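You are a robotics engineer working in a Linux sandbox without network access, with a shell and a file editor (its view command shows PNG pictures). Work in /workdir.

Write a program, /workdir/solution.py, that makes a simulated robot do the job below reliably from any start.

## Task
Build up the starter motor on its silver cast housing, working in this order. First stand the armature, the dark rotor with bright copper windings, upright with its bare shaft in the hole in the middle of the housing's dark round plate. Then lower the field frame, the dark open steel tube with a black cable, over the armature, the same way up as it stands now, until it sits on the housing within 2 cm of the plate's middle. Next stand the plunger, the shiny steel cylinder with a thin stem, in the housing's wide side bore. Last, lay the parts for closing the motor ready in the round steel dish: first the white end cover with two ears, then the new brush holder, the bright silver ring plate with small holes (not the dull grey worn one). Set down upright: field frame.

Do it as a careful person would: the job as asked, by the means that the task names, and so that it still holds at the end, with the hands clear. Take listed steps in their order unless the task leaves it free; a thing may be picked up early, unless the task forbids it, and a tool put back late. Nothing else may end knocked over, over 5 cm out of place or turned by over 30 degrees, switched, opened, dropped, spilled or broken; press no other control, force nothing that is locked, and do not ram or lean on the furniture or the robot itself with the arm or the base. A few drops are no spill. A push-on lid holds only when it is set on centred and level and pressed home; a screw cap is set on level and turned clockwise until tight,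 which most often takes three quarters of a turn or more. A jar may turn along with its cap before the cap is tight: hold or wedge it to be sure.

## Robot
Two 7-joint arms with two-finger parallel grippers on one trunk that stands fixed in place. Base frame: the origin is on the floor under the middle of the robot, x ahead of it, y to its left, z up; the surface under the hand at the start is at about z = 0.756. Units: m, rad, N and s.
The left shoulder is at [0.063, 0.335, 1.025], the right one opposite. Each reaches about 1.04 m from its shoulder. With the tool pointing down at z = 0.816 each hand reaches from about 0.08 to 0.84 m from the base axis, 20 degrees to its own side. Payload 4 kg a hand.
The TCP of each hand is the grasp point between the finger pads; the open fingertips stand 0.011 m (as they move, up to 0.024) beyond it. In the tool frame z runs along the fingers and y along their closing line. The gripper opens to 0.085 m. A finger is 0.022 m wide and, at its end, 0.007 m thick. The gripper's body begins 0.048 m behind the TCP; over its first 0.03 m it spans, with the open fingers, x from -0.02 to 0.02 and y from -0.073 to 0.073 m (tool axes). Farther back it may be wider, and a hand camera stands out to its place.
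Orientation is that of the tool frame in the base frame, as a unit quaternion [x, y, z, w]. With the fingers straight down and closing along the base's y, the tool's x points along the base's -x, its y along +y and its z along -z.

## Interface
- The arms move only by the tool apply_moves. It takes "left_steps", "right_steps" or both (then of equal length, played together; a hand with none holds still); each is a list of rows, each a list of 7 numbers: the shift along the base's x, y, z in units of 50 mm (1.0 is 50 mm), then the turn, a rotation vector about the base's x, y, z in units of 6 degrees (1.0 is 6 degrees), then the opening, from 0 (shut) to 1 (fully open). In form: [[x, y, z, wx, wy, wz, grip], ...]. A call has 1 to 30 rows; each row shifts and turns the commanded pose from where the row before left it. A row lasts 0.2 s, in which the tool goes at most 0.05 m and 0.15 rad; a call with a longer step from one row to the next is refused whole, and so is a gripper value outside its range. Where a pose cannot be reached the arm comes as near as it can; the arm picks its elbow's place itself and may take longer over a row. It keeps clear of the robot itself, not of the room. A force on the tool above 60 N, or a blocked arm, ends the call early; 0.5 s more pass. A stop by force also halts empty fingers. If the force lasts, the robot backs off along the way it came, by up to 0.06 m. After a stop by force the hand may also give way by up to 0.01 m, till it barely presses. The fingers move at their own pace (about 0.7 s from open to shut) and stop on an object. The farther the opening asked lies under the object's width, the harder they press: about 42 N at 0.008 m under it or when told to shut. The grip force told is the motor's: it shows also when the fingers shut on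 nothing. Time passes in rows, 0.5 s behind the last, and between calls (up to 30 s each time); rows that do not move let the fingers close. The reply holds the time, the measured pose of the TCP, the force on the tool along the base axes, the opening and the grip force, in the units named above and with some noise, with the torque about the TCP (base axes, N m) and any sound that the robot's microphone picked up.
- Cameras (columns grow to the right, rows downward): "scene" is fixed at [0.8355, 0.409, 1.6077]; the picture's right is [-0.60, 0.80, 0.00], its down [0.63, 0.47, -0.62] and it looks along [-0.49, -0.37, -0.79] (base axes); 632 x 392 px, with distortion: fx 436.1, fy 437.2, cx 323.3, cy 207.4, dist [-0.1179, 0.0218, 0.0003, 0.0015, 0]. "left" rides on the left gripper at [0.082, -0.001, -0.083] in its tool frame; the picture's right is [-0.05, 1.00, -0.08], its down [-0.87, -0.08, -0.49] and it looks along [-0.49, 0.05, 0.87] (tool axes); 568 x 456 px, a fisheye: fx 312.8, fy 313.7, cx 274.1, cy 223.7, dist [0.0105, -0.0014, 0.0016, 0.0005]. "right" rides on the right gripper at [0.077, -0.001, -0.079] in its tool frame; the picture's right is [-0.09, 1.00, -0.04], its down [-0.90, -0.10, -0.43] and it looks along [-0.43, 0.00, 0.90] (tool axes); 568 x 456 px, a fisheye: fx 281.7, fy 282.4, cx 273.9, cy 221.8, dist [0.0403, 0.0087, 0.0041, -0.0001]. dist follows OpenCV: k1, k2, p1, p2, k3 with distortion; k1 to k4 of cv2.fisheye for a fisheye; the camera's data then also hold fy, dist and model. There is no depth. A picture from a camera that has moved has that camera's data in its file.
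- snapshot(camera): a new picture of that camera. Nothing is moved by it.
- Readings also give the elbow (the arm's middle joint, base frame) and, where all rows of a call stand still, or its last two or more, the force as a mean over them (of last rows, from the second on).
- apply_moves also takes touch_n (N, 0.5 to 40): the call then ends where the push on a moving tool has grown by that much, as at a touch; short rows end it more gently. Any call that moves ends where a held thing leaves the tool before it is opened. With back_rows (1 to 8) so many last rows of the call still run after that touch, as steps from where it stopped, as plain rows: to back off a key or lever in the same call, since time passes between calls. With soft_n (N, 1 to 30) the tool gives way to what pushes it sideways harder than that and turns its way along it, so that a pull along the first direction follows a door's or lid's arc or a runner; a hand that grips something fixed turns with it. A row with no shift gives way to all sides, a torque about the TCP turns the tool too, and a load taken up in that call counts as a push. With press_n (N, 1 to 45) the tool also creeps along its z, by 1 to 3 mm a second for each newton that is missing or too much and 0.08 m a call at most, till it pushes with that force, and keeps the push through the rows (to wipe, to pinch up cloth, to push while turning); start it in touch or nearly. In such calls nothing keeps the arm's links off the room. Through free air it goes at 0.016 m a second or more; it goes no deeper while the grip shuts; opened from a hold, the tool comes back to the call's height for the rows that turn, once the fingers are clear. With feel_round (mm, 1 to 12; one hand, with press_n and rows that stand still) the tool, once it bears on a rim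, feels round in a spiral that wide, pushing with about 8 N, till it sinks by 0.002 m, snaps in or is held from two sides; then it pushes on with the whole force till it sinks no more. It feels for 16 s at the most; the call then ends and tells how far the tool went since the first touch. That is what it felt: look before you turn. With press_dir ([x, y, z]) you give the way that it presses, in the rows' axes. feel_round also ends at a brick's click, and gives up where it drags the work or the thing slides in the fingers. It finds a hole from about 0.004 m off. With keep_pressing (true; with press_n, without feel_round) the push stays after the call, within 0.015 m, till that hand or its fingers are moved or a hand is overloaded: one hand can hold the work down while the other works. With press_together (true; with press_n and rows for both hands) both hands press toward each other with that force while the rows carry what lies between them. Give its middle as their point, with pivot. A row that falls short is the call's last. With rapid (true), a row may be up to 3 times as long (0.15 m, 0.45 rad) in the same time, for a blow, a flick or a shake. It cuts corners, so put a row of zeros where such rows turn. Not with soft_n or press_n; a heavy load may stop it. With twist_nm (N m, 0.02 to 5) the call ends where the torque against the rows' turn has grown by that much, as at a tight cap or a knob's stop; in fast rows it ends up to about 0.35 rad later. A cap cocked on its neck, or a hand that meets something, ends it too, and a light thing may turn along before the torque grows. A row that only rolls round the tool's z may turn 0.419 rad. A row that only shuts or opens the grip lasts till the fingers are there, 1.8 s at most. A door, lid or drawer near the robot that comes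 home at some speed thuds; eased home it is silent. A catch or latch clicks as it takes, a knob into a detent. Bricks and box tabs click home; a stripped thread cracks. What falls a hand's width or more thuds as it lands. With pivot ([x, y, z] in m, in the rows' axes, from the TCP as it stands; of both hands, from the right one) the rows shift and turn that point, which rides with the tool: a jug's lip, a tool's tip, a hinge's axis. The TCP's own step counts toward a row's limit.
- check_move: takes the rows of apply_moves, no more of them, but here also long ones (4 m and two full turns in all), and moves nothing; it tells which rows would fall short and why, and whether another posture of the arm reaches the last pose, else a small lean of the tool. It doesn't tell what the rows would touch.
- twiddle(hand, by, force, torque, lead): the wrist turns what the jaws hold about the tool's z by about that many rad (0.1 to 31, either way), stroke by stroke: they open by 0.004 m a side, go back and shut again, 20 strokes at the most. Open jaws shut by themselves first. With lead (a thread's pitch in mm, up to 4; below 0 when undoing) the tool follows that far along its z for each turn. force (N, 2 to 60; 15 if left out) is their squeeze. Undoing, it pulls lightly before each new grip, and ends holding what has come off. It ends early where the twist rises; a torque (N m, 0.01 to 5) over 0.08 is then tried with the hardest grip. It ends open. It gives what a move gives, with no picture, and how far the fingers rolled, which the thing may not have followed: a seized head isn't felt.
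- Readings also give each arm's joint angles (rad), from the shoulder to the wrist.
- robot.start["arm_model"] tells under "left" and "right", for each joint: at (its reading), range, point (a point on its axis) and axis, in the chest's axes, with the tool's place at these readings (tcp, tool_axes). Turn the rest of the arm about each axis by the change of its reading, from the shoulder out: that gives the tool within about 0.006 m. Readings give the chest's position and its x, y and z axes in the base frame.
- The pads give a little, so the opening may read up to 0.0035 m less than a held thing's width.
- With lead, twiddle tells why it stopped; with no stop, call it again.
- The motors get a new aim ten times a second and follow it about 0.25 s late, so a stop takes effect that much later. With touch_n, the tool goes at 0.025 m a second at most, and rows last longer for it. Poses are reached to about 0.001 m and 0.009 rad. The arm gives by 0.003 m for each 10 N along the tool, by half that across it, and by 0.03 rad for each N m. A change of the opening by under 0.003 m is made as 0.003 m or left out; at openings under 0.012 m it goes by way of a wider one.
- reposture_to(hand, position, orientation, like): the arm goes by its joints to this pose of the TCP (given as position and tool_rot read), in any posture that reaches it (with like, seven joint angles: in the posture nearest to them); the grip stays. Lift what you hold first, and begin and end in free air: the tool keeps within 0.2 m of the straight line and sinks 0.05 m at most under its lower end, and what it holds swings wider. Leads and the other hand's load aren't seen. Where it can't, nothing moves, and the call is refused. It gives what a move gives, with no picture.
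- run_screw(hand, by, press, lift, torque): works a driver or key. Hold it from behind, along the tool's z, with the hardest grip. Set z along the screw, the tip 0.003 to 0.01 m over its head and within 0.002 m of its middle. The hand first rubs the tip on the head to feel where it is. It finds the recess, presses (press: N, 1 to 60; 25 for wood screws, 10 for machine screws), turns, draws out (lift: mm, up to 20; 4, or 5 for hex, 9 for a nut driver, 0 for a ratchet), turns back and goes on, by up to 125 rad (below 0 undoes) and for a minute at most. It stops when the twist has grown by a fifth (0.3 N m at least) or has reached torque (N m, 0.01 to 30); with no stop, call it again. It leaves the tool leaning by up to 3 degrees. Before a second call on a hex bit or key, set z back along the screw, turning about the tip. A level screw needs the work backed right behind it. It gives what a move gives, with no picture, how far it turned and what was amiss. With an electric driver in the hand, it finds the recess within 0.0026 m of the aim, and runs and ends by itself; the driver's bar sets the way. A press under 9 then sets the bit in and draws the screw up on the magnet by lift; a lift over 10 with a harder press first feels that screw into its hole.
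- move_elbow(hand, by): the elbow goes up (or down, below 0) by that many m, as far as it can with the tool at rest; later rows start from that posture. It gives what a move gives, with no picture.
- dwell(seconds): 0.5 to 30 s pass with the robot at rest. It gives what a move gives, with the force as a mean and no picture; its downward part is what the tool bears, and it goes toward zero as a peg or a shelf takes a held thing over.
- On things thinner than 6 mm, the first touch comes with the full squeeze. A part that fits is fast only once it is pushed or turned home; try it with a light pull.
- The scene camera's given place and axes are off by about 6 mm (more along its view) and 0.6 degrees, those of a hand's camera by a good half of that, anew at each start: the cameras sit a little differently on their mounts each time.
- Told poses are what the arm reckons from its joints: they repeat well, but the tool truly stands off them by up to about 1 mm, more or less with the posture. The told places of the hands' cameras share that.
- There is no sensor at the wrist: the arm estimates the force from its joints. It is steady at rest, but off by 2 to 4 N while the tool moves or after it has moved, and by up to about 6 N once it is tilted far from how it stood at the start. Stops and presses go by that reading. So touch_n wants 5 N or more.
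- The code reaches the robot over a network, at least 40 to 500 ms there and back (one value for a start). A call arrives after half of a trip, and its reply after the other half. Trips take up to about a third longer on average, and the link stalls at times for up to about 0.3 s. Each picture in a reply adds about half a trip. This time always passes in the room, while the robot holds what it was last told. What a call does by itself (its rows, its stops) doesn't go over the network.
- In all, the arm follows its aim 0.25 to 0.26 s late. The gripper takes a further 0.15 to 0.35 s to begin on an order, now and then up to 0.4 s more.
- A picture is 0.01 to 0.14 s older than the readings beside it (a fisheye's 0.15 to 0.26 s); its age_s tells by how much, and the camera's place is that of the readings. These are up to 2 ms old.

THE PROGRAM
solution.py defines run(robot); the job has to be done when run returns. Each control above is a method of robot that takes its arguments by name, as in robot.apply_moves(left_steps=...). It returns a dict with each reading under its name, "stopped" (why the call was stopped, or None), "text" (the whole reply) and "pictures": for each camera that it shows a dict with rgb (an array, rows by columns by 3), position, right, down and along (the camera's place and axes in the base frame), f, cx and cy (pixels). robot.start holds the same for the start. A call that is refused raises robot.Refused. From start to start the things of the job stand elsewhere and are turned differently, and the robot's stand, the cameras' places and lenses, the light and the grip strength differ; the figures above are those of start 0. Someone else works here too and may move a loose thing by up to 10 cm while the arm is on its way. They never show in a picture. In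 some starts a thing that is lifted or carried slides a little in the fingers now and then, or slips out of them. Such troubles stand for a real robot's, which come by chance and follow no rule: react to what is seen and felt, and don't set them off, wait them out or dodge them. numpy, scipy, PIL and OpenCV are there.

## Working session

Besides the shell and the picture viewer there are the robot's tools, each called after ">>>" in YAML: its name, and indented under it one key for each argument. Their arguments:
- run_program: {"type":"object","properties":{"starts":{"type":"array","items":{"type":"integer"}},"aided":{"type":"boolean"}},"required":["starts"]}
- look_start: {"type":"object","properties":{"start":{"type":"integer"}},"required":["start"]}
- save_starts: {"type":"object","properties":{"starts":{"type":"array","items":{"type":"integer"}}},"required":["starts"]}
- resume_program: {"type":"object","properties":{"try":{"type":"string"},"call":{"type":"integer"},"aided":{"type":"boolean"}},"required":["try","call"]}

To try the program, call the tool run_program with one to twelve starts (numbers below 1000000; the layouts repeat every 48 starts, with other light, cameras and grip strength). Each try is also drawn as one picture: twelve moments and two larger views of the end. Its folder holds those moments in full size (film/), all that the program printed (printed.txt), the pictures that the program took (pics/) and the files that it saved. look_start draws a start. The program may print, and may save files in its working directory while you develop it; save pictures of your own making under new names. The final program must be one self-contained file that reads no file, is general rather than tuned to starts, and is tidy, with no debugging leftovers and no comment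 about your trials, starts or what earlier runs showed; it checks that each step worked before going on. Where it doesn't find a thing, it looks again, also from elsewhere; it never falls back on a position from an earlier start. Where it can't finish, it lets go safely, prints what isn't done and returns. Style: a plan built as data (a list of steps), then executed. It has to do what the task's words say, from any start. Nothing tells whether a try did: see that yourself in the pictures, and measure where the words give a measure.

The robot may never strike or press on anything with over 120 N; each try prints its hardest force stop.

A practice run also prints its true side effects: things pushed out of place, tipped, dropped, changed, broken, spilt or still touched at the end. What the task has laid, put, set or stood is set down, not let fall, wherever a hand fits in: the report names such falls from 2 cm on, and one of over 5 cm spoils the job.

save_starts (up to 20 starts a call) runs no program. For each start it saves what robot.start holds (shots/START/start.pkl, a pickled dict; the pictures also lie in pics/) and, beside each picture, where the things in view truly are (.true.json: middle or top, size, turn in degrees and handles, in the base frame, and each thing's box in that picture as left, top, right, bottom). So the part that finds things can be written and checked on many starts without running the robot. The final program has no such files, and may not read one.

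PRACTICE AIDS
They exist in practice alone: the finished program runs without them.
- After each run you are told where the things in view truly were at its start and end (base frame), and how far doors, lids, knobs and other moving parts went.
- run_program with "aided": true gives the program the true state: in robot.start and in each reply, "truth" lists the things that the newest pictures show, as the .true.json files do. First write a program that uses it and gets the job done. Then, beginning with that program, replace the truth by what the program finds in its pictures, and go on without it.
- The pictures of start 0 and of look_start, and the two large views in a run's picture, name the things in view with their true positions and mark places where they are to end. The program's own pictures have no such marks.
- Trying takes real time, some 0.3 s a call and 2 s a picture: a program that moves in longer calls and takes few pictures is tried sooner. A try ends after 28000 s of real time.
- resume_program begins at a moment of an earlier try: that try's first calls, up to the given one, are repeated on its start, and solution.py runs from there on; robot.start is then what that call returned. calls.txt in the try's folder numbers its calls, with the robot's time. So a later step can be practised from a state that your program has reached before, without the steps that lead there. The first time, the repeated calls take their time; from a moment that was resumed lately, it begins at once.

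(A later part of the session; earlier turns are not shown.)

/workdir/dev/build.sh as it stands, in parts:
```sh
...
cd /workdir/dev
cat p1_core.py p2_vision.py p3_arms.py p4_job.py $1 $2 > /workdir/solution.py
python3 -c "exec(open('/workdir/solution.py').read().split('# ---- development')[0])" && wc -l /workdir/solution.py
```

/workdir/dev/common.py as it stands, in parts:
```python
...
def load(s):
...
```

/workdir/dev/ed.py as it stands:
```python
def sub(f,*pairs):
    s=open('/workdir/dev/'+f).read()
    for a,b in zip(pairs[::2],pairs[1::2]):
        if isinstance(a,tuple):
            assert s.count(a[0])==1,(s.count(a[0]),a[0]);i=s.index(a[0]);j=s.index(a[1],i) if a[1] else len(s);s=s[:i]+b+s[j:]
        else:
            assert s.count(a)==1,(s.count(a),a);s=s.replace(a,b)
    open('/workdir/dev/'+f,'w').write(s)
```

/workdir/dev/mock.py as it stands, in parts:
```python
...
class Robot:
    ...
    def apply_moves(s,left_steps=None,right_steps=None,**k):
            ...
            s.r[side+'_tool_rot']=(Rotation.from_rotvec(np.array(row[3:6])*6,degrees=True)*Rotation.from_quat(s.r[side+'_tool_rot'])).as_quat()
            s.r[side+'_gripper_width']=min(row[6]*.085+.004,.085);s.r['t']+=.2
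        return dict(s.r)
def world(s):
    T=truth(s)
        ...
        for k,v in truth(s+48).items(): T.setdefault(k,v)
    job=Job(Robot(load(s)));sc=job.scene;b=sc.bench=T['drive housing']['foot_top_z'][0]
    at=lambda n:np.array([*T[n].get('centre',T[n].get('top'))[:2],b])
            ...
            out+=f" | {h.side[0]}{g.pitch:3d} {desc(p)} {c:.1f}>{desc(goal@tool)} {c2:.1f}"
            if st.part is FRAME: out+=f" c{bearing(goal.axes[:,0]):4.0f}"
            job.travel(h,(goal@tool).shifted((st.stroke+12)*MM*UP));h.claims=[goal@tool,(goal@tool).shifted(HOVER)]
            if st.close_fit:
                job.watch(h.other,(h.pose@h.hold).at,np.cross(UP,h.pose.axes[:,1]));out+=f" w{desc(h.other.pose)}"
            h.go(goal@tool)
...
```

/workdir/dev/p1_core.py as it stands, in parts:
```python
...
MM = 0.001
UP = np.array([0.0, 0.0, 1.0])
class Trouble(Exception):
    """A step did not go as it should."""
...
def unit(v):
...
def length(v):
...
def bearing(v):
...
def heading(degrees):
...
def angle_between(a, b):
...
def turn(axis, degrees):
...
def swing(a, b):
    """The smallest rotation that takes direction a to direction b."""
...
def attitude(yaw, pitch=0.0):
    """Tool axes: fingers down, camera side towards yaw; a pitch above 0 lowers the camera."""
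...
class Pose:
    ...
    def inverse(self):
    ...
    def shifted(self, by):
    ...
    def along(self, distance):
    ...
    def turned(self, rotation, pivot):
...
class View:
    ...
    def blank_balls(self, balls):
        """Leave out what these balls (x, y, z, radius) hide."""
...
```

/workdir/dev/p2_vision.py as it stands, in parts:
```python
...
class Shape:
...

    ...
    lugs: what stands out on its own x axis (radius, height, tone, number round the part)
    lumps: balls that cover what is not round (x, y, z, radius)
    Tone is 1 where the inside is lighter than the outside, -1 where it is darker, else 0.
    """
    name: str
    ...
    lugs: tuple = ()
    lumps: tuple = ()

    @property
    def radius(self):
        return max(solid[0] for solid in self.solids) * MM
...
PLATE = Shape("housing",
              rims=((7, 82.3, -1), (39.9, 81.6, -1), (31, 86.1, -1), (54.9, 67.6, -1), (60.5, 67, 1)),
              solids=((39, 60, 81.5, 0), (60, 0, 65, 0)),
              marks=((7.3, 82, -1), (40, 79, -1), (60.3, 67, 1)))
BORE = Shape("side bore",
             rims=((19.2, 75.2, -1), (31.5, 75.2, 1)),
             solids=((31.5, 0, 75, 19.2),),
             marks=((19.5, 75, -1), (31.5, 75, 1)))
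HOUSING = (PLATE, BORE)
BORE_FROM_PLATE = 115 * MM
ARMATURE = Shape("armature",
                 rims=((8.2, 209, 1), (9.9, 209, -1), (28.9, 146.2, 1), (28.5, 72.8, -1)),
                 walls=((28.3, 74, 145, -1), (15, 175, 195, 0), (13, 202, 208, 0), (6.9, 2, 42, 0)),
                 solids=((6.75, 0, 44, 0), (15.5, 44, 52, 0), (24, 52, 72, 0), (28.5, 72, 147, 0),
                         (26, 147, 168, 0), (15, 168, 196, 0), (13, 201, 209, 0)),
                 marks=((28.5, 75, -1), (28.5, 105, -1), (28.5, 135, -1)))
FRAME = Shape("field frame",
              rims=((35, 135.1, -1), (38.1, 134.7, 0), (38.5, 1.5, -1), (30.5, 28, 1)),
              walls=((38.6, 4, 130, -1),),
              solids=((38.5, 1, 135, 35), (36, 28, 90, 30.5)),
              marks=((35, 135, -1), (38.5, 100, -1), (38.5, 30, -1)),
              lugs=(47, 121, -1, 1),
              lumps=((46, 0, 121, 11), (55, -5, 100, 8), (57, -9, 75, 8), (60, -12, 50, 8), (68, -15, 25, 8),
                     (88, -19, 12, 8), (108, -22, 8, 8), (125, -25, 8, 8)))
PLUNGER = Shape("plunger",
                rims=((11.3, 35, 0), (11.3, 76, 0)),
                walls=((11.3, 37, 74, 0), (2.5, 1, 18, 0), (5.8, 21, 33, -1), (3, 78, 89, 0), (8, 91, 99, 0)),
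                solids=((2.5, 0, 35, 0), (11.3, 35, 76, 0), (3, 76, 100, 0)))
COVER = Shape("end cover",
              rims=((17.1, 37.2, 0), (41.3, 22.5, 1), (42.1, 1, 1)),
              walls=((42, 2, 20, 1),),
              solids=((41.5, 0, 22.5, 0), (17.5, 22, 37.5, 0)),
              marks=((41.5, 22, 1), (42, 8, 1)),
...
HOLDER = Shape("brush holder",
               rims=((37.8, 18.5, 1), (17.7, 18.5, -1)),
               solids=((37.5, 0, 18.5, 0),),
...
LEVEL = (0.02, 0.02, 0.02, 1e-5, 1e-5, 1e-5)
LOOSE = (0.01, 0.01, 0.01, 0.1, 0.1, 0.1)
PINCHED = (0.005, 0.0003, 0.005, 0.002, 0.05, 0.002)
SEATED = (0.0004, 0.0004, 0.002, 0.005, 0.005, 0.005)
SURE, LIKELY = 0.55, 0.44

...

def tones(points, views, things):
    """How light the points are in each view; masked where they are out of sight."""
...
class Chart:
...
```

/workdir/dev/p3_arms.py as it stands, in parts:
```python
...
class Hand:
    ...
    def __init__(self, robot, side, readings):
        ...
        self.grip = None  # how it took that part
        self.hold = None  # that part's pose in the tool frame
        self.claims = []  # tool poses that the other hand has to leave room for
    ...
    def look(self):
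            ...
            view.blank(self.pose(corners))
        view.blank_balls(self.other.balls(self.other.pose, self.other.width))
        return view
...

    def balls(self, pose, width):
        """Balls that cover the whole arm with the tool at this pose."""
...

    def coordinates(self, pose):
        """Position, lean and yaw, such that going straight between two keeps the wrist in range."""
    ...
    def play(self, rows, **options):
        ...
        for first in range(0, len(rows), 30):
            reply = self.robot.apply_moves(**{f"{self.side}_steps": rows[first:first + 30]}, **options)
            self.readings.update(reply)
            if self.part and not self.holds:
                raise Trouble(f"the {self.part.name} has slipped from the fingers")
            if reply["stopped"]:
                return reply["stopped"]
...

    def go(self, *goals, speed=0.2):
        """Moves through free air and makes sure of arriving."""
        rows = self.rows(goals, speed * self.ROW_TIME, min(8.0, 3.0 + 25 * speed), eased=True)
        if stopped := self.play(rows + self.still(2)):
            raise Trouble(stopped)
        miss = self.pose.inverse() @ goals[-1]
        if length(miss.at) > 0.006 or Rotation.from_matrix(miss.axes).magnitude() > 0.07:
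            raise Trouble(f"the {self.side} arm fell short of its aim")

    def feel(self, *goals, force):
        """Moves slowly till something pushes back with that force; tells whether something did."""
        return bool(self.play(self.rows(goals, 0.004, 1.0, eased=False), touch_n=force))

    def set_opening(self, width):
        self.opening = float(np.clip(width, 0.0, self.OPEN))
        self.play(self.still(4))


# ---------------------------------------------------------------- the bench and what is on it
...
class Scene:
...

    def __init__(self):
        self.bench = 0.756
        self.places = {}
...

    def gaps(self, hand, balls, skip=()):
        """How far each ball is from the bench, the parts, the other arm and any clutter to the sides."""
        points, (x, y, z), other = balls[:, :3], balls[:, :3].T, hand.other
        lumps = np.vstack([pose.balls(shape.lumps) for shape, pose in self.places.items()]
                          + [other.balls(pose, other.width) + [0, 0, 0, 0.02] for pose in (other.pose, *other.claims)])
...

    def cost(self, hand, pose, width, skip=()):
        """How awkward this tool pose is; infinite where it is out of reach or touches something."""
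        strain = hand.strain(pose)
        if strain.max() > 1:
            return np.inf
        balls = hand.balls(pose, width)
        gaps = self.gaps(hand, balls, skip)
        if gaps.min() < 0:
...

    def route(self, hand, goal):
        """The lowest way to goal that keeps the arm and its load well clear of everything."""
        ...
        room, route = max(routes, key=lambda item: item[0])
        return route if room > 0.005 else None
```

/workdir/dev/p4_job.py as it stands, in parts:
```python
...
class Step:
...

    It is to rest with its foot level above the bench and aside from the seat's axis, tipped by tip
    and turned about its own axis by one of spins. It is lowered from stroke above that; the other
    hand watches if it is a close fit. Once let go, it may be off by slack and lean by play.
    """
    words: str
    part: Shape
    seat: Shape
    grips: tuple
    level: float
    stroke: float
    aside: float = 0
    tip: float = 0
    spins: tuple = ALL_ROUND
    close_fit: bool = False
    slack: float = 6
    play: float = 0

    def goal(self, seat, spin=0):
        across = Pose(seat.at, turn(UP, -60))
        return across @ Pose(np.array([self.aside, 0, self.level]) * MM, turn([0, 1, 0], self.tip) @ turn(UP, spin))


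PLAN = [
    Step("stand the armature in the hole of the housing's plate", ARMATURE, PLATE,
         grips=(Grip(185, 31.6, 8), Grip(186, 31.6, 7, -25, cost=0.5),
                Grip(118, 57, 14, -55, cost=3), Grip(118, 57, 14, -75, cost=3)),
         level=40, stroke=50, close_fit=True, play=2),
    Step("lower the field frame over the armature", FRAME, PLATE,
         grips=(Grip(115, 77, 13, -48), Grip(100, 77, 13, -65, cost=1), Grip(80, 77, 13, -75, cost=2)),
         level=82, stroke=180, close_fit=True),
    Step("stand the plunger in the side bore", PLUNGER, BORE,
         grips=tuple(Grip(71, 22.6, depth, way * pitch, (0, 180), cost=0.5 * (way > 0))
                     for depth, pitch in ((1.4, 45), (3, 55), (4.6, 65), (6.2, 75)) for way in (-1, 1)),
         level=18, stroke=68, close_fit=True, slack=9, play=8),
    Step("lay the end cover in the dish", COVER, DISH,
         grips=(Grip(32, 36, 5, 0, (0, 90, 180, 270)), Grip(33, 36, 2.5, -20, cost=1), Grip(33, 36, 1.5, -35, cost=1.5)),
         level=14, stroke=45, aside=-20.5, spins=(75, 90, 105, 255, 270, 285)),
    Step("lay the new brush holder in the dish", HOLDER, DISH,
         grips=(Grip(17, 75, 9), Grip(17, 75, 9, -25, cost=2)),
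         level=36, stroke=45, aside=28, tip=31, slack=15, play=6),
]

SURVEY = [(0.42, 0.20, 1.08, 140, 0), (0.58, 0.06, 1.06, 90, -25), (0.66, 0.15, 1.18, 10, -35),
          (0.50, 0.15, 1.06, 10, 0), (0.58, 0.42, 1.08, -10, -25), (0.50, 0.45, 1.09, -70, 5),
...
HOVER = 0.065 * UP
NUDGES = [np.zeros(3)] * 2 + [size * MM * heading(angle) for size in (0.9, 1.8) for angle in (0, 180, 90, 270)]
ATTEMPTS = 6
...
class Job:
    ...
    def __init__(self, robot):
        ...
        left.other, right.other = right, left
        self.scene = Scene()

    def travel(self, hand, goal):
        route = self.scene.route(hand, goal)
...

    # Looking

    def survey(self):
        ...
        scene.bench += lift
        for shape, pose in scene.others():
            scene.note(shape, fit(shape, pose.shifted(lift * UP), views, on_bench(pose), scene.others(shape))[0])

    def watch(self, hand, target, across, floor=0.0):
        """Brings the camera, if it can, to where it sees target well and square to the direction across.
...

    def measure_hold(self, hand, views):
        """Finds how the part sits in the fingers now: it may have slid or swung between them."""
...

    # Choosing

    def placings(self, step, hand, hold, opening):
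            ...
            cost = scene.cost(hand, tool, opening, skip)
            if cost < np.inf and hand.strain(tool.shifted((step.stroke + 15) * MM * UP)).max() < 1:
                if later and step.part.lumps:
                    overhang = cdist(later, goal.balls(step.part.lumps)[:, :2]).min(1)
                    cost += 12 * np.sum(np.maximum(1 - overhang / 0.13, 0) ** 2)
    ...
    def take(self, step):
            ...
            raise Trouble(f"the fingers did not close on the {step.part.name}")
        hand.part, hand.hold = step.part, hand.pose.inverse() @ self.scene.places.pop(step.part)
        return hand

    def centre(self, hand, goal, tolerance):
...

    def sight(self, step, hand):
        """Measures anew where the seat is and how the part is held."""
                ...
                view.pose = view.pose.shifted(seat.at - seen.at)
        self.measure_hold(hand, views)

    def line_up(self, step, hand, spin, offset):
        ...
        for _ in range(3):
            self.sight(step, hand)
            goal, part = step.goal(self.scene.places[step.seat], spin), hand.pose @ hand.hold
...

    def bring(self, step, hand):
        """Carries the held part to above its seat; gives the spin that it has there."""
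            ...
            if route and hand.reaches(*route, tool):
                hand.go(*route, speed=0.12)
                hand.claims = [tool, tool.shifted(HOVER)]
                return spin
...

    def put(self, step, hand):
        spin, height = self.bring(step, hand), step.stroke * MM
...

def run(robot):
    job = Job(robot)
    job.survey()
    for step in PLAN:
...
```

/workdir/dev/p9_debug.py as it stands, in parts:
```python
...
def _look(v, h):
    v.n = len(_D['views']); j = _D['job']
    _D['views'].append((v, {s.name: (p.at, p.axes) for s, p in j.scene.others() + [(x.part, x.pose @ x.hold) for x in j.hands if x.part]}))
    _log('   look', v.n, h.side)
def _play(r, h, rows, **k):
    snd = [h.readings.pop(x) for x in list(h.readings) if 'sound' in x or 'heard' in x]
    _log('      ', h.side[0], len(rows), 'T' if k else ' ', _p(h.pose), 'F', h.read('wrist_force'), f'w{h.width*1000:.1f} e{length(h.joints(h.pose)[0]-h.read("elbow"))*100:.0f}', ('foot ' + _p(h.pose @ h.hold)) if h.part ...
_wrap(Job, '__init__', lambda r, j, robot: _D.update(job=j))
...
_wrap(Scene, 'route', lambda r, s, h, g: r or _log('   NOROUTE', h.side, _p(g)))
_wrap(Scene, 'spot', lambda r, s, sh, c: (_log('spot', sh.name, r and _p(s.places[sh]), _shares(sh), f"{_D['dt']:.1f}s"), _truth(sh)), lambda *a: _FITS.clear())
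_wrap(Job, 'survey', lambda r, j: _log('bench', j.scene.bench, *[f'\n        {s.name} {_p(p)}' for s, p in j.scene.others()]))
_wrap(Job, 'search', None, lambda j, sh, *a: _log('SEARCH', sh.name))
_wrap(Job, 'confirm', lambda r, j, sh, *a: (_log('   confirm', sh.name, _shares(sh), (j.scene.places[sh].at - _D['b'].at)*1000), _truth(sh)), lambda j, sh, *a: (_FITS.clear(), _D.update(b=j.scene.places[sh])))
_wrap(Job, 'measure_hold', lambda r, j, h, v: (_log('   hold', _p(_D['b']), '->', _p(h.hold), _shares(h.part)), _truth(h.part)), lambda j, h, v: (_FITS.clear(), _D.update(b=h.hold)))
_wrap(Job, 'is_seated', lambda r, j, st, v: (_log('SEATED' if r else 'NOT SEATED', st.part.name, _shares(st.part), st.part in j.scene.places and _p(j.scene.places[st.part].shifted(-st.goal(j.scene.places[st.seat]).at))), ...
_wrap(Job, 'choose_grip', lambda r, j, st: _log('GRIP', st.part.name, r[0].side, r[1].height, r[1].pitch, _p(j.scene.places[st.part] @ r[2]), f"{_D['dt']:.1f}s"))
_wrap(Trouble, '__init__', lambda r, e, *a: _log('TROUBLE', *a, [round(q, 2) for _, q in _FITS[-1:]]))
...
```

```bash
cd /workdir/dev; python3 - <<'E'
from ed import sub
sub('p2_vision.py',
'rims=((37.8, 18.5, 1), (17.7, 18.5, -1)),', 'rims=((37.6, 18.5, 0), (18.3, 18.5, 0)),',
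'''    lumps: balls that cover what is not round (x, y, z, radius)
''','''    lumps: balls that cover what is not round (x, y, z, radius)
    weight: in N, where it matters to the arm
''',
'''    lumps: tuple = ()

''','''    lumps: tuple = ()
    weight: float = 0

''',
'marks=((28.5, 75, -1), (28.5, 105, -1), (28.5, 135, -1)))','marks=((28.5, 75, -1), (28.5, 105, -1), (28.5, 135, -1)),\n                 weight=11)',
'(108, -22, 8, 8), (125, -25, 8, 8)))','(108, -22, 8, 8), (125, -25, 8, 8)),\n              weight=16.5)',
'LOOSE = (0.01, 0.01, 0.01, 0.1, 0.1, 0.1)\n','LOOSE = (0.005, 0.005, 0.002, 0.08, 0.08, 0.02)\n',
'SEATED = (0.0004, 0.0004, 0.002, 0.005, 0.005, 0.005)\n','',
'''def tones(points''','''def leanings(shape, pose, angles):
    """The pose, and the pose leant to all sides by each of the angles."""
    pivot = pose.along(shape.height / 4)
    return [pose] + [pose.turned(turn(heading(side), angle), pivot) for angle in angles for side in range(0, 360, 45)]


def tones(points''')

sub('p3_arms.py',
('    def balls(self, pose, width):','    def coordinates'),
'''    def balls(self, pose=None, width=None):
        """Balls that cover the whole arm: as it stands, or with the tool at this pose and opening."""
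        elbow, wrist = self.joints(pose) if pose else (self.read("elbow"), self.pose.along(-self.links[2]))
        arm = [*np.linspace(wrist, elbow, 4), *np.linspace(elbow, self.shoulder, 5)[1:], self.shoulder - 0.1 * UP]
        return np.vstack([(pose or self.pose).balls(hand_balls(width or self.width)), [(*at, 0.062) for at in arm]])

    def strain(self, pose, weight=0):
        """How near to their limits (1) the stretch, the wrist's bend and twist and the shoulder's torque are."""
        elbow, wrist = self.joints(pose)
        forearm, reach = wrist - elbow, wrist - self.shoulder
        twist = angle_between(np.cross(reach, UP), swing(pose.z, forearm) @ pose.axes[:, 1])
        levers = (np.array([elbow, wrist, pose.at]) - self.shoulder) @ heading(bearing(reach))
        torque = levers @ [19.5, 19.5, 10.8 + weight]
        return np.abs([(length(reach) - 0.495) / 0.23, angle_between(forearm, pose.z) / 114, twist / 165, torque / 36.2])

''',
'view.blank_balls(self.other.balls(self.other.pose, self.other.width))','view.blank_balls(self.other.balls())',
('    def go(self, *goals','    def set_opening'),
'''    def go(self, *goals, speed=0.2):
        """Moves through free air and makes sure of arriving."""
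        for way in (goals, goals[-1:], goals[-1:]):
            rows = self.rows(way, speed * self.ROW_TIME, min(8.0, 3.0 + 25 * speed), eased=True)
            if stopped := self.play(rows + self.still(2)):
                raise Trouble(stopped)
            miss = self.pose.inverse() @ goals[-1]
            if length(miss.at) < 0.005 and Rotation.from_matrix(miss.axes).magnitude() < 0.07:
                return
            if length(miss.at) > 0.025:
                break
        raise Trouble(f"the {self.side} arm fell short of its aim")

    def feel(self, goal, force, speed=0.02):
        """Moves slowly till something pushes back with that force; tells whether something did."""
        return bool(self.play(self.rows([goal], speed * self.ROW_TIME, 1.0, eased=False), touch_n=force))

''',
('    def __init__(self):\n        self.bench','    def gaps'),
'''    def __init__(self, hands):
        self.hands = hands
        self.bench = 0.756
        self.places = {}
        self.missed = {}  # where the things that have gone missing were before
        self.seats = {}  # what the parts that are in place rest in
        self.free = np.zeros(2)  # the stretch of y that the job takes up; clutter may stand beyond it

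    def others(self, *shapes):
        """All things but these, resting or held, with their poses."""
        loads = {hand.part: hand.pose @ hand.hold for hand in self.hands if hand.part}
        return [(shape, pose) for shape, pose in {**self.places, **loads}.items() if shape not in shapes]

    def note(self, shape, pose):
        """Notes where the thing is; what rests in it has come along."""
        before = self.missed.pop(shape, self.places.get(shape))
        for part, seat in self.seats.items():
            if seat is shape and part in self.places:
                self.places[part] = self.places[part].shifted(pose.at - before.at)
        self.places[shape] = pose
        self.free = np.array([min(self.free[0], pose.at[1] - 0.14), max(self.free[1], pose.at[1] + 0.14)])

    def forget(self, *shapes):
        self.missed.update({shape: self.places.pop(shape) for shape in shapes if shape in self.places})

    def settle(self, shape, views, resting=(), loose=(), least=SURE):
        """Notes the part at the best of the poses, on the bench or anyhow, if the views bear it out."""
        others = self.others(shape)
        found = [fit(shape, pose, views, on_bench(pose), others) for pose in resting]
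        found += [(pose, share - 0.04) for pose, share in (fit(shape, pose, views, LOOSE, others) for pose in loose)]
        found = [(pose, share) for pose, share in found if share > least]
        if shape is HOLDER:
            face = 0.028 * heading(np.arange(0, 360, 10)) + HOLDER.height * UP
            found = [(pose, share + np.ma.median(tones(pose(face), views, others))) for pose, share in found]
        if found:
            pose = max(found, key=lambda item: item[1])[0]
            self.note(shape, face_lugs(shape, pose, views, others) if shape.lugs and resting else pose)
        return bool(found)

    def spot(self, shape, chart, loose=()):
        """Looks for the part all over the chart, and notes it if it is there."""
        poses = chart.standing(shape, self.bench) if shape.marks else []
        poses += chart.lying(shape, self.bench) if shape.can_lie else []
        if shape is BORE and PLATE in self.places:
            poses = [p for p in poses if abs(length(p.at - self.places[PLATE].at) - BORE_FROM_PLATE) < 0.01]
        return self.settle(shape, chart.views, poses, loose)

''',
('        lumps = np.vstack([pose.balls','    def cost'),
'''        arms = [other.balls(pose) + [0, 0, 0, 0.02] for pose in (None, *other.claims)]
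        lumps = np.vstack([pose.balls(shape.lumps) for shape, pose in self.places.items()] + arms)
        clutter = np.max([np.minimum(y - self.free[0], self.free[1] - y), WORK_AREA[0][0] - x,
                          z - self.bench - self.CLUTTER_HEIGHT, balls[:, 3] + 0.008], 0)
        floor = self.bench + (0.23 if self.missed else 0)
        gaps = [z - floor, (cdist(points, lumps[:, :3]) - lumps[:, 3]).min(1), clutter]
        gaps += [distances(shape, pose, points) for shape, pose in self.places.items() if shape not in skip]
        return np.min(gaps, 0) - balls[:, 3]

''',
'''    def cost(self, hand, pose, width, skip=()):
        """How awkward this tool pose is; infinite where it is out of reach or touches something."""
        strain = hand.strain(pose)
''','''    def cost(self, hand, pose, width, skip=()):
        """How awkward this tool pose is; infinite where it is out of reach or touches something.

        skip holds what the hand may touch there, and has to bear.
        """
        strain = hand.strain(pose, sum(shape.weight for shape in skip))
''',
'''    def route(self, hand, goal):''','''    def route(self, hand, goal, least=0.005):''',
'return route if room > 0.005 else None','return route if room > least else None',
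)

sub('p4_job.py',
('    It is to rest with its foot','SURVEY = '),
'''    It is to rest with its foot level above the bench and aside from the seat's axis, tipped by tip
    and turned about its own axis by one of spins. It is lowered from stroke above that; the other
    hand watches if it is a close fit. Once let go, it may be off by slack and lean by play.
    """
    words: str
    part: Shape
    seat: Shape
    grips: tuple
    level: float
    stroke: float
    slack: float
    play: float
    aside: float = 0
    tip: float = 0
    spins: tuple = ALL_ROUND
    close_fit: bool = False

    def goal(self, seat, spin=0):
        across = Pose(seat.at, turn(UP, -60))
        return across @ Pose(np.array([self.aside, 0, self.level]) * MM, turn([0, 1, 0], self.tip) @ turn(UP, spin))

    def error(self, places):
        """How far the part is off its goal, as a multiple of what is allowed."""
        goal, pose = self.goal(places[self.seat]), places[self.part]
        return max(length(pose.at - goal.at) / MM / self.slack, angle_between(pose.z, goal.z) / self.play)


PLAN = [
    Step("stand the armature in the hole of the housing's plate", ARMATURE, PLATE,
         grips=(Grip(184, 31.6, 10), Grip(185, 31.6, 7, -25, cost=0.5),
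                Grip(118, 57, 14, -55, cost=3), Grip(118, 57, 14, -75, cost=3)),
         level=40, stroke=50, slack=6, play=4, close_fit=True),
    Step("lower the field frame over the armature", FRAME, PLATE,
         grips=(Grip(105, 77, 10, -48), Grip(100, 77, 10, -57, cost=1.5)),
         level=82, stroke=180, slack=7, play=4, close_fit=True),
    Step("stand the plunger in the side bore", PLUNGER, BORE,
         grips=tuple(Grip(69, 22.6, depth, way * pitch, (0, 180), cost=0.5 * (way > 0))
                     for depth, pitch in ((1.4, 45), (3, 55), (4.6, 65), (6.2, 75)) for way in (-1, 1)),
         level=18, stroke=68, slack=7, play=6, close_fit=True),
    Step("lay the end cover in the dish", COVER, DISH,
         grips=(Grip(31, 36, 6, 0, (0, 90, 180, 270)), Grip(33, 36, 2.5, -20, cost=1), Grip(33, 36, 1.5, -35, cost=1.5)),
         level=14, stroke=45, slack=9, play=6, aside=-21, spins=(75, 90, 105, 255, 270, 285)),
    Step("lay the new brush holder in the dish", HOLDER, DISH,
         grips=(Grip(17, 75, 13), Grip(17, 75, 9, -25, cost=2)),
         level=36, stroke=45, slack=16, play=16, aside=22, tip=32),
]

''',
'self.scene = Scene()','self.scene = Scene(self.hands)',
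('    def travel(self','    # Looking'),
'''    def travel(self, hand, goal, least=0.005):
        route = self.scene.route(hand, goal, least)
        if not route or not hand.reaches(*route):
            raise Trouble(f"the {hand.side} arm has no free way")
        hand.go(*route, speed=0.1 if hand.part else 0.22)

    def withdraw(self, *hands):
        for hand in sorted(hands, key=lambda hand: -hand.pose.at[2]):
            if not hand.at_home:
                self.travel(hand, hand.home, least=-0.015)

''',
('    def watch(self','    # Choosing'),
'''    def watch(self, hand, target, *ways):
        """Brings the camera, if it can, to where it sees target well, looking along one of the level ways."""
        options, patch = [], target + 0.02 * heading(np.arange(0, 360, 60))
        for yaw, pitch, distance in product(range(0, 360, 30), (-70, -55, -40, 0, 20), (0.26, 0.32, 0.4, 0.5)):
            pose = hand.aiming(target, attitude(yaw, pitch), distance)
            cost = self.scene.cost(hand, pose, Hand.OPEN)
            if cost < np.inf and pose.at[2] > self.scene.bench + 0.17 and self.scene.room(hand, pose) > 0.025:
                camera = pose @ hand.mount
                blocked = np.any([hidden(*thing, patch, camera.at) for thing in self.scene.places.items()], 0)
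                askew = min(length(camera.z - unit(way - UP)) for way in ways)
                options.append((cost + 8 * distance + 4 * askew ** 2 + 4 * blocked.mean(), pose))
        hand.opening = Hand.OPEN
        for _, pose in sorted(options, key=lambda option: option[0])[:12]:
            route = self.scene.route(hand, pose)
            if route and hand.reaches(*route):
                hand.go(*route)
                return

    def search(self, shape, loose=()):
        """Looks for a missing thing: where it was last, then round about."""
        scene, free = self.scene, [hand for hand in self.hands if not hand.part]
        last = scene.missed[shape].along(shape.height / 2)[:2] if shape in scene.missed else np.mean(WORK_AREA, 0)
        patches = sorted(product((0.42, 0.68, 0.9), np.linspace(-0.54, 0.54, 5)), key=lambda at: length(at - last))
        for middle in np.array([last, *patches[:8 if shape in scene.missed else None]]):
            hand, views = min(free, key=lambda hand: length(hand.shoulder[:2] - middle)), []
            self.withdraw(*(other for other in free if other is not hand))
            for way in heading(bearing(hand.shoulder[:2] - middle) + np.array([-90, 0, 90])):
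                self.watch(hand, np.append(middle, scene.bench + 0.05), 0.6 * way)
                views.append(hand.look())
            chart = Chart(views, middle - 0.24, middle + 0.24)
            perched = [] if not loose or shape.can_lie else [
                leant for level in (0.014, 0.035) for pose in chart.standing(shape, scene.bench + level, 2)
                for leant in leanings(shape, pose, (15, 30))]
            if scene.spot(shape, chart, [*loose, *perched]):
                return
        raise Trouble(f"the {shape.name} is nowhere to be seen")

    def confirm(self, shape, views):
        """Makes sure that the thing is still where it was noted, and notes its place more exactly."""
        before = self.scene.places[shape]
        pose, share = fit(shape, before, views, on_bench(before), self.scene.others(shape))
        if share < LIKELY:
            self.scene.forget(*(HOUSING if shape in HOUSING else [shape]))
            raise Trouble(f"the {shape.name} is not where it was")
        self.scene.note(shape, pose)

    def measure_hold(self, hand, views, slides):
        """Finds how the part sits in the fingers now: it may have slid or swung between them."""
        tool, part = hand.pose, hand.pose @ hand.hold
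        swings = np.degrees(0.012 / hand.part.height) * np.array([0, 1, -1, 2, -2])
        found = []
        for slide, angle in product(slides, np.unique(swings.clip(-16, 16))):
            start = part.turned(turn(tool.axes[:, 1], angle), tool.at).shifted(-slide * UP)
            pose, share = fit(hand.part, start, views, PINCHED, self.scene.others(hand.part), tool.axes)
            found.append((share - 4 * length(pose.at - part.at), pose))
        share, pose = max(found, key=lambda item: item[0])
        if share > LIKELY:
            hand.hold = tool.inverse() @ pose

    def seatings(self, step):
        """The poses that the part may have taken in its seat."""
        goal = step.goal(self.scene.places[step.seat])
        last = self.scene.missed.get(step.part, goal)
        goal = Pose(goal.at, swing(last.z, goal.z) @ last.axes)
        shifts = [] if step.close_fit else 0.007 * heading(np.arange(0, 360, 60))
        return [pose for shift in (0, *shifts) for pose in leanings(step.part, goal.shifted(shift), (7, 14))]

''',
'''if cost < np.inf and hand.strain(tool.shifted((step.stroke + 15) * MM * UP)).max() < 1:
''','''if cost < np.inf and hand.strain(tool.shifted((step.stroke + 15) * MM * UP)).max() < 1:
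                cost += 12 * tool.axes[2, 1] ** 2
''',
'''        hand.part, hand.hold = step.part, hand.pose.inverse() @ self.scene.places.pop(step.part)
        return hand
''','''        hand.part, hand.source = step.part, self.scene.places.pop(step.part)
        hand.hold = hand.pose.inverse() @ hand.source
        hand.go(hand.pose.shifted(0.03 * UP), speed=0.025)
        return hand
''',
('    def sight(self','    def bring'),
'''    def sight(self, step, hand, slides):
        """Measures anew where the seat is and how the part is held."""
        views = [hand.look()] + ([hand.other.look()] if step.close_fit else [])
        self.confirm(step.seat, views)
        seat = self.scene.places[step.seat]
        for view in views:
            seen, share = fit(step.seat, seat, [view], STANDING, self.scene.others(step.seat))
            if share > SURE:
                view.pose = view.pose.shifted(seat.at - seen.at)
        self.measure_hold(hand, views, slides)

    def line_up(self, step, hand, spin):
        """Brings the held part to straight above its goal, by sight; gives that goal."""
        for _ in range(3):
            self.sight(step, hand, (0, 0.006, 0.012, 0.018))
            goal, part = step.goal(self.scene.places[step.seat], spin), hand.pose @ hand.hold
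            self.centre(hand, goal.shifted(step.stroke * MM * UP), 0.35 * MM if step.close_fit else MM)
            if angle_between(part.z, goal.z) < 2:
                break
        return goal

''',
'hand.go(*route, speed=0.12)\n                hand.claims','hand.go(*route, speed=0.1)\n                hand.claims',
('    def put(self',None),
'''    def lower(self, hand, level):
        """Lowers the held part till it rests; gives how far its foot is above level then."""
        for above, speed in ((6 * MM, 0.02), (-8 * MM, 0.006)):
            way = (hand.pose @ hand.hold).at[2] - level - above
            if way > 0 and hand.feel(hand.pose.shifted(-way * UP), 6, speed):
                return (hand.pose @ hand.hold).at[2] - level
        raise Trouble(f"the {hand.part.name} finds nothing to rest on")

    def put(self, step, hand):
        spin = self.bring(step, hand)
        if step.close_fit:
            self.watch(hand.other, (hand.pose @ hand.hold).at, hand.pose.axes[:, 1], -hand.pose.axes[:, 1])
        goal = self.line_up(step, hand, spin)
        for tries, nudge in enumerate(NUDGES):
            height = self.lower(hand, goal.at[2])
            if height < (2.5 if step.close_fit and tries < 5 else step.slack) * MM:
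                return
            hand.go(hand.pose.shifted(4 * MM * UP), speed=0.02)
            self.centre(hand, goal.shifted(nudge * (1 if step.close_fit else 3) + (height + 4 * MM) * UP), 0.5 * MM)
        raise Trouble(f"the {step.part.name} does not go down into its seat")

    def release(self, hand):
        """Opens the fingers, first by a little, and lifts them clear."""
        if hand.part:
            self.scene.missed[hand.part] = hand.pose @ hand.hold
        opening, hand.part, hand.grip, hand.claims = max(hand.grip.opening, hand.width + 0.02), None, None, []
        hand.set_opening(hand.width + 0.004)
        hand.set_opening(opening)
        hand.go(hand.pose.shifted(HOVER), speed=0.06)

    def find(self, step):
        """Finds whatever has gone missing."""
        held = [hand.part for hand in self.hands]
        for shape in (*HOUSING, *self.scene.missed, step.seat):
            if shape is not step.part and shape not in self.scene.places:
                self.search(shape)
        if step.part not in (*self.scene.places, *held):
            self.search(step.part, self.seatings(step))

    def attempt(self, step):
        self.withdraw(*(hand for hand in self.hands if not hand.part))
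        hand = next((hand for hand in self.hands if hand.part), None) or self.take(step)
        self.put(step, hand)
        self.release(hand)
        views = [hand.look() for hand in self.hands if not hand.at_home]
        self.scene.settle(step.part, views, loose=self.seatings(step), least=LIKELY)

    def carry_out(self, step):
        """Works at the step till the part is neatly in its seat or, after some attempts, in it at all."""
        for count in range(ATTEMPTS + 1):
            try:
                self.find(step)
                if step.part in self.scene.places and step.error(self.scene.places) < (1 if count < 3 else 3.5):
                    self.scene.seats[step.part] = step.seat
                    return
                if count < ATTEMPTS:
                    self.attempt(step)
            except Trouble as trouble:
                print(f"{step.words}: {trouble}")
                for hand in self.hands:
                    if hand.grip and not hand.holds:
                        self.release(hand)
        raise Trouble(f"it did not work in {ATTEMPTS} attempts")

    def clear(self):
        """Sets down what is still held, where it came from, and takes the hands away."""
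        for hand in self.hands:
            if hand.part:
                self.withdraw(hand.other)
                self.travel(hand, (hand.source @ hand.hold.inverse()).shifted(HOVER), least=-0.015)
                self.lower(hand, hand.source.at[2])
                self.release(hand)
        self.withdraw(*self.hands)


def run(robot):
    job, open_steps = Job(robot), list(PLAN)
    try:
        job.survey()
        while open_steps:
            job.carry_out(open_steps[0])
            print("done:", open_steps.pop(0).words)
    except Trouble as trouble:
        print("giving up:", trouble)
    try:
        job.clear()
    except Trouble as trouble:
        print("the hands are not clear:", trouble)
    for step in open_steps:
        print("not done:", step.words)
''',
'NUDGES = [np.zeros(3)] * 2 + [','NUDGES = [np.zeros(3)] + [',
)
sub('p4_job.py','''    def sight(self, step, hand, slides):''','    def sight(self, step, hand):','self.measure_hold(hand, views, slides)','self.measure_hold(hand, views)','self.sight(step, hand, (0, 0.006, 0.012, 0.018))','self.sight(step, hand)','def measure_hold(self, hand, views, slides):','def measure_hold(self, hand, views):','product(slides, np','product((0, 0.006, 0.012, 0.018), np',
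'for shape, pose in scene.others():\n            scene.note','for shape, pose in scene.others():\n            scene.note')
sub('p3_arms.py','''        self.hold = None ''','''        self.source = None  # where that part was before
        self.hold = None ''',
'''            reply = self.robot.apply_moves(**{f"{self.side}_steps": rows[first:first + 30]}, **options)
''','''            try:
                reply = self.robot.apply_moves(**{f"{self.side}_steps": rows[first:first + 30]}, **options)
            except self.robot.Refused as refusal:
                raise Trouble(f"a move was refused: {refusal}") from refusal
''')
sub('p9_debug.py',
"for s, p in j.scene.others() + [(x.part, x.pose @ x.hold) for x in j.hands if x.part]}","for s, p in j.scene.others()}",
"""*100:.0f}', ('foot""","""*100:.0f}/{(h.read("elbow")[2]-.756)*100:.0f}', ('foot""",
("_wrap(Job, 'is_seated'","_wrap(Job, 'choose_grip'"),
"""_wrap(Scene, 'settle', lambda r, s, sh, *a, **k: (_log('settle', sh.name, r and _p(s.places[sh]), _shares(sh), f"{_D['dt']:.1f}s"), _truth(sh)), lambda *a, **k: _FITS.clear())
_wrap(Step, 'error', lambda r, st, pl: r < 6 and _log('ERROR', st.part.name, round(r, 2)))
def _save(j, st):
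    n = PLAN.index(st); _log('STEP', n, st.part.name, 'call', _D['calls'])
    pickle.dump(dict(bench=j.scene.bench, free=j.scene.free, places={s.name: (p.at, p.axes) for s, p in j.scene.others()}, corr=[(h.correction.at, h.correction.axes) for h in j.hands], model=j.hands[0].readings['arm_model'], t=j.hands[0].readings['t']), open(f'state{n}.pkl', 'wb'))
_wrap(Job, 'carry_out', None, _save)
""",
("_wrap(Scene, 'spot'","_wrap(Job, 'survey'"),"",
"""_log('bench', j.scene.bench, *[f'\\n        {s.name} {_p(p)}' for s, p in j.scene.others()]))""","_log('bench', j.scene.bench))",
"""def run(robot):
    try:
        _run(robot)""","""class _Counted:
    def __init__(s, r): s._r = r; _D['calls'] = 0
    def __getattr__(s, n):
        f = getattr(s._r, n)
        if n in ('start', 'Refused'): return f
        def g(**k): _D['calls'] += 1; return f(**k)
        return g
def run(robot):
    try:
        _run(_Counted(robot))""")
sub('mock.py',"job.watch(h.other,(h.pose@h.hold).at,np.cross(UP,h.pose.axes[:,1]))","job.watch(h.other,(h.pose@h.hold).at,h.pose.axes[:,1],-h.pose.axes[:,1])",
"s.r['t']+=.2\n","s.r['t']+=.2\n        h=s.hands[side=='right'];s.r[side+'_elbow']=h.joints(Pose(s.r[side+'_position'],Rotation.from_quat(s.r[side+'_tool_rot']).as_matrix()))[0]\n",
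"job=Job(Robot(load(s)));","job=Job(Robot(load(s)));job.hands[0].robot.hands=job.hands;",
"if st.part is FRAME: out+=f\" c{bearing(goal.axes[:,0]):4.0f}\"","if st.part is FRAME: out+=f\" c{bearing(goal.axes[:,0]):4.0f} t{h.strain(p,16.5)[3]*36.2:.0f}/{h.strain(goal@tool,16.5)[3]*36.2:.0f}\"")
E
./build.sh p9_debug.py; (python3 mock.py $(seq 0 23) > /tmp/m1 & python3 mock.py $(seq 24 47) > /tmp/m2; wait); cat /tmp/m1 /tmp/m2 | grep -c .; grep -h 'TROUBLE\|Error' /tmp/m1 /tmp/m2; cat /tmp/m1 /tmp/m2 | cut -d'|' -f1,3,6 | awk 'NR%3==0 || /t3[4-9]|\/3[4-9] w/'
```

```text
1272 /workdir/solution.py
46
 2 | l-48  -60/48 0.8> -30/48 2.3 c -90 t31/36 w  60/70 g4 | l  0  -15/ 0 0.2> -60/32 0.5 3s
 5 | l-48   18/48 0.5> -45/48 1.1 c  15 t28/32 w  60/70 g10 | l  0  -30/ 0 0.1> -60/32 0.2 3s
 8 | r-48   40/48 1.0>   0/48 0.5 c -15 t32/25 w -90/70 g4 | l  0  -60/ 0 0.5> -60/32 0.5 3s
11 | l-48   23/48 0.4> -45/48 1.0 c -75 t25/31 w  60/70 g6 | l  0  -30/ 0 0.1> -60/32 0.3 4s
14 | l-48  -72/48 0.9> -15/48 1.0 c -75 t24/31 w  60/70 g4 | l  0  -30/ 0 0.1> -60/32 0.2 4s
17 | r-48   45/48 1.5>  75/48 0.6 c -90 t33/25 w -30/70 g5 | l  0  -30/ 0 0.2> -60/32 0.5 4s
20 | r-48   -2/48 1.6>  90/48 0.9 c -90 t33/27 w   0/70 g4 | l  0  -60/ 0 0.3> -60/32 0.2 4s
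21 | r-57    0/57 3.5>  30/57 1.5 c 180 t36/24 w -60/70 g6 | l  0  -30/ 0 0.3> -60/32 0.2 3s
23 | l-48  -67/48 0.4> -45/48 0.8 c -15 t25/30 w  60/70 g6 | l  0  -30/ 0 0.1> -60/32 0.3 4s
25 | r-48  -10/48 2.1>  30/48 1.3 c 180 t34/25 w -60/70 g4 | l  0  -15/ 0 0.2> -60/32 1.3 4s
26 | l-48  -51/48 0.8> -45/48 2.1 c -90 t31/35 w  60/55 g6 | l  0  -30/ 0 0.2> -60/32 0.2 3s
29 | l-48  -43/48 0.9> -15/48 2.1 c 180 t28/32 w  60/70 g7 | l  0  -15/ 0 0.1> -60/32 0.3 3s
31 | r-48   13/48 1.7>  15/48 1.4 c 180 t34/25 w -90/70 g5 | l  0  -30/ 0 0.1> -60/32 0.4 3s
32 | l-48  -50/48 0.6> -30/48 0.9 c -75 t26/31 w  60/70 g5 | l  0  -30/ 0 0.1> -60/32 0.3 4s
35 | l-48  -53/48 0.5> -45/48 1.9 c -60 t28/35 w  60/70 g6 | l  0  -30/ 0 0.1> -60/32 0.5 3s
38 | l-48  -34/48 0.6> -45/48 1.7 c -75 t29/34 w  60/70 g6 | l  0  -15/ 0 0.2> -60/32 0.6 3s
41 | l-48  -51/48 0.4> -30/48 0.7 c -60 t26/30 w  60/70 g5 | l  0  -15/ 0 0.1> -60/32 0.3 3s
46 | l-48  -66/48 0.4> -15/48 0.6 c -75 t26/28 w  90/55 g7 | l  0    0/ 0 0.2> -60/32 0.2 3s
```

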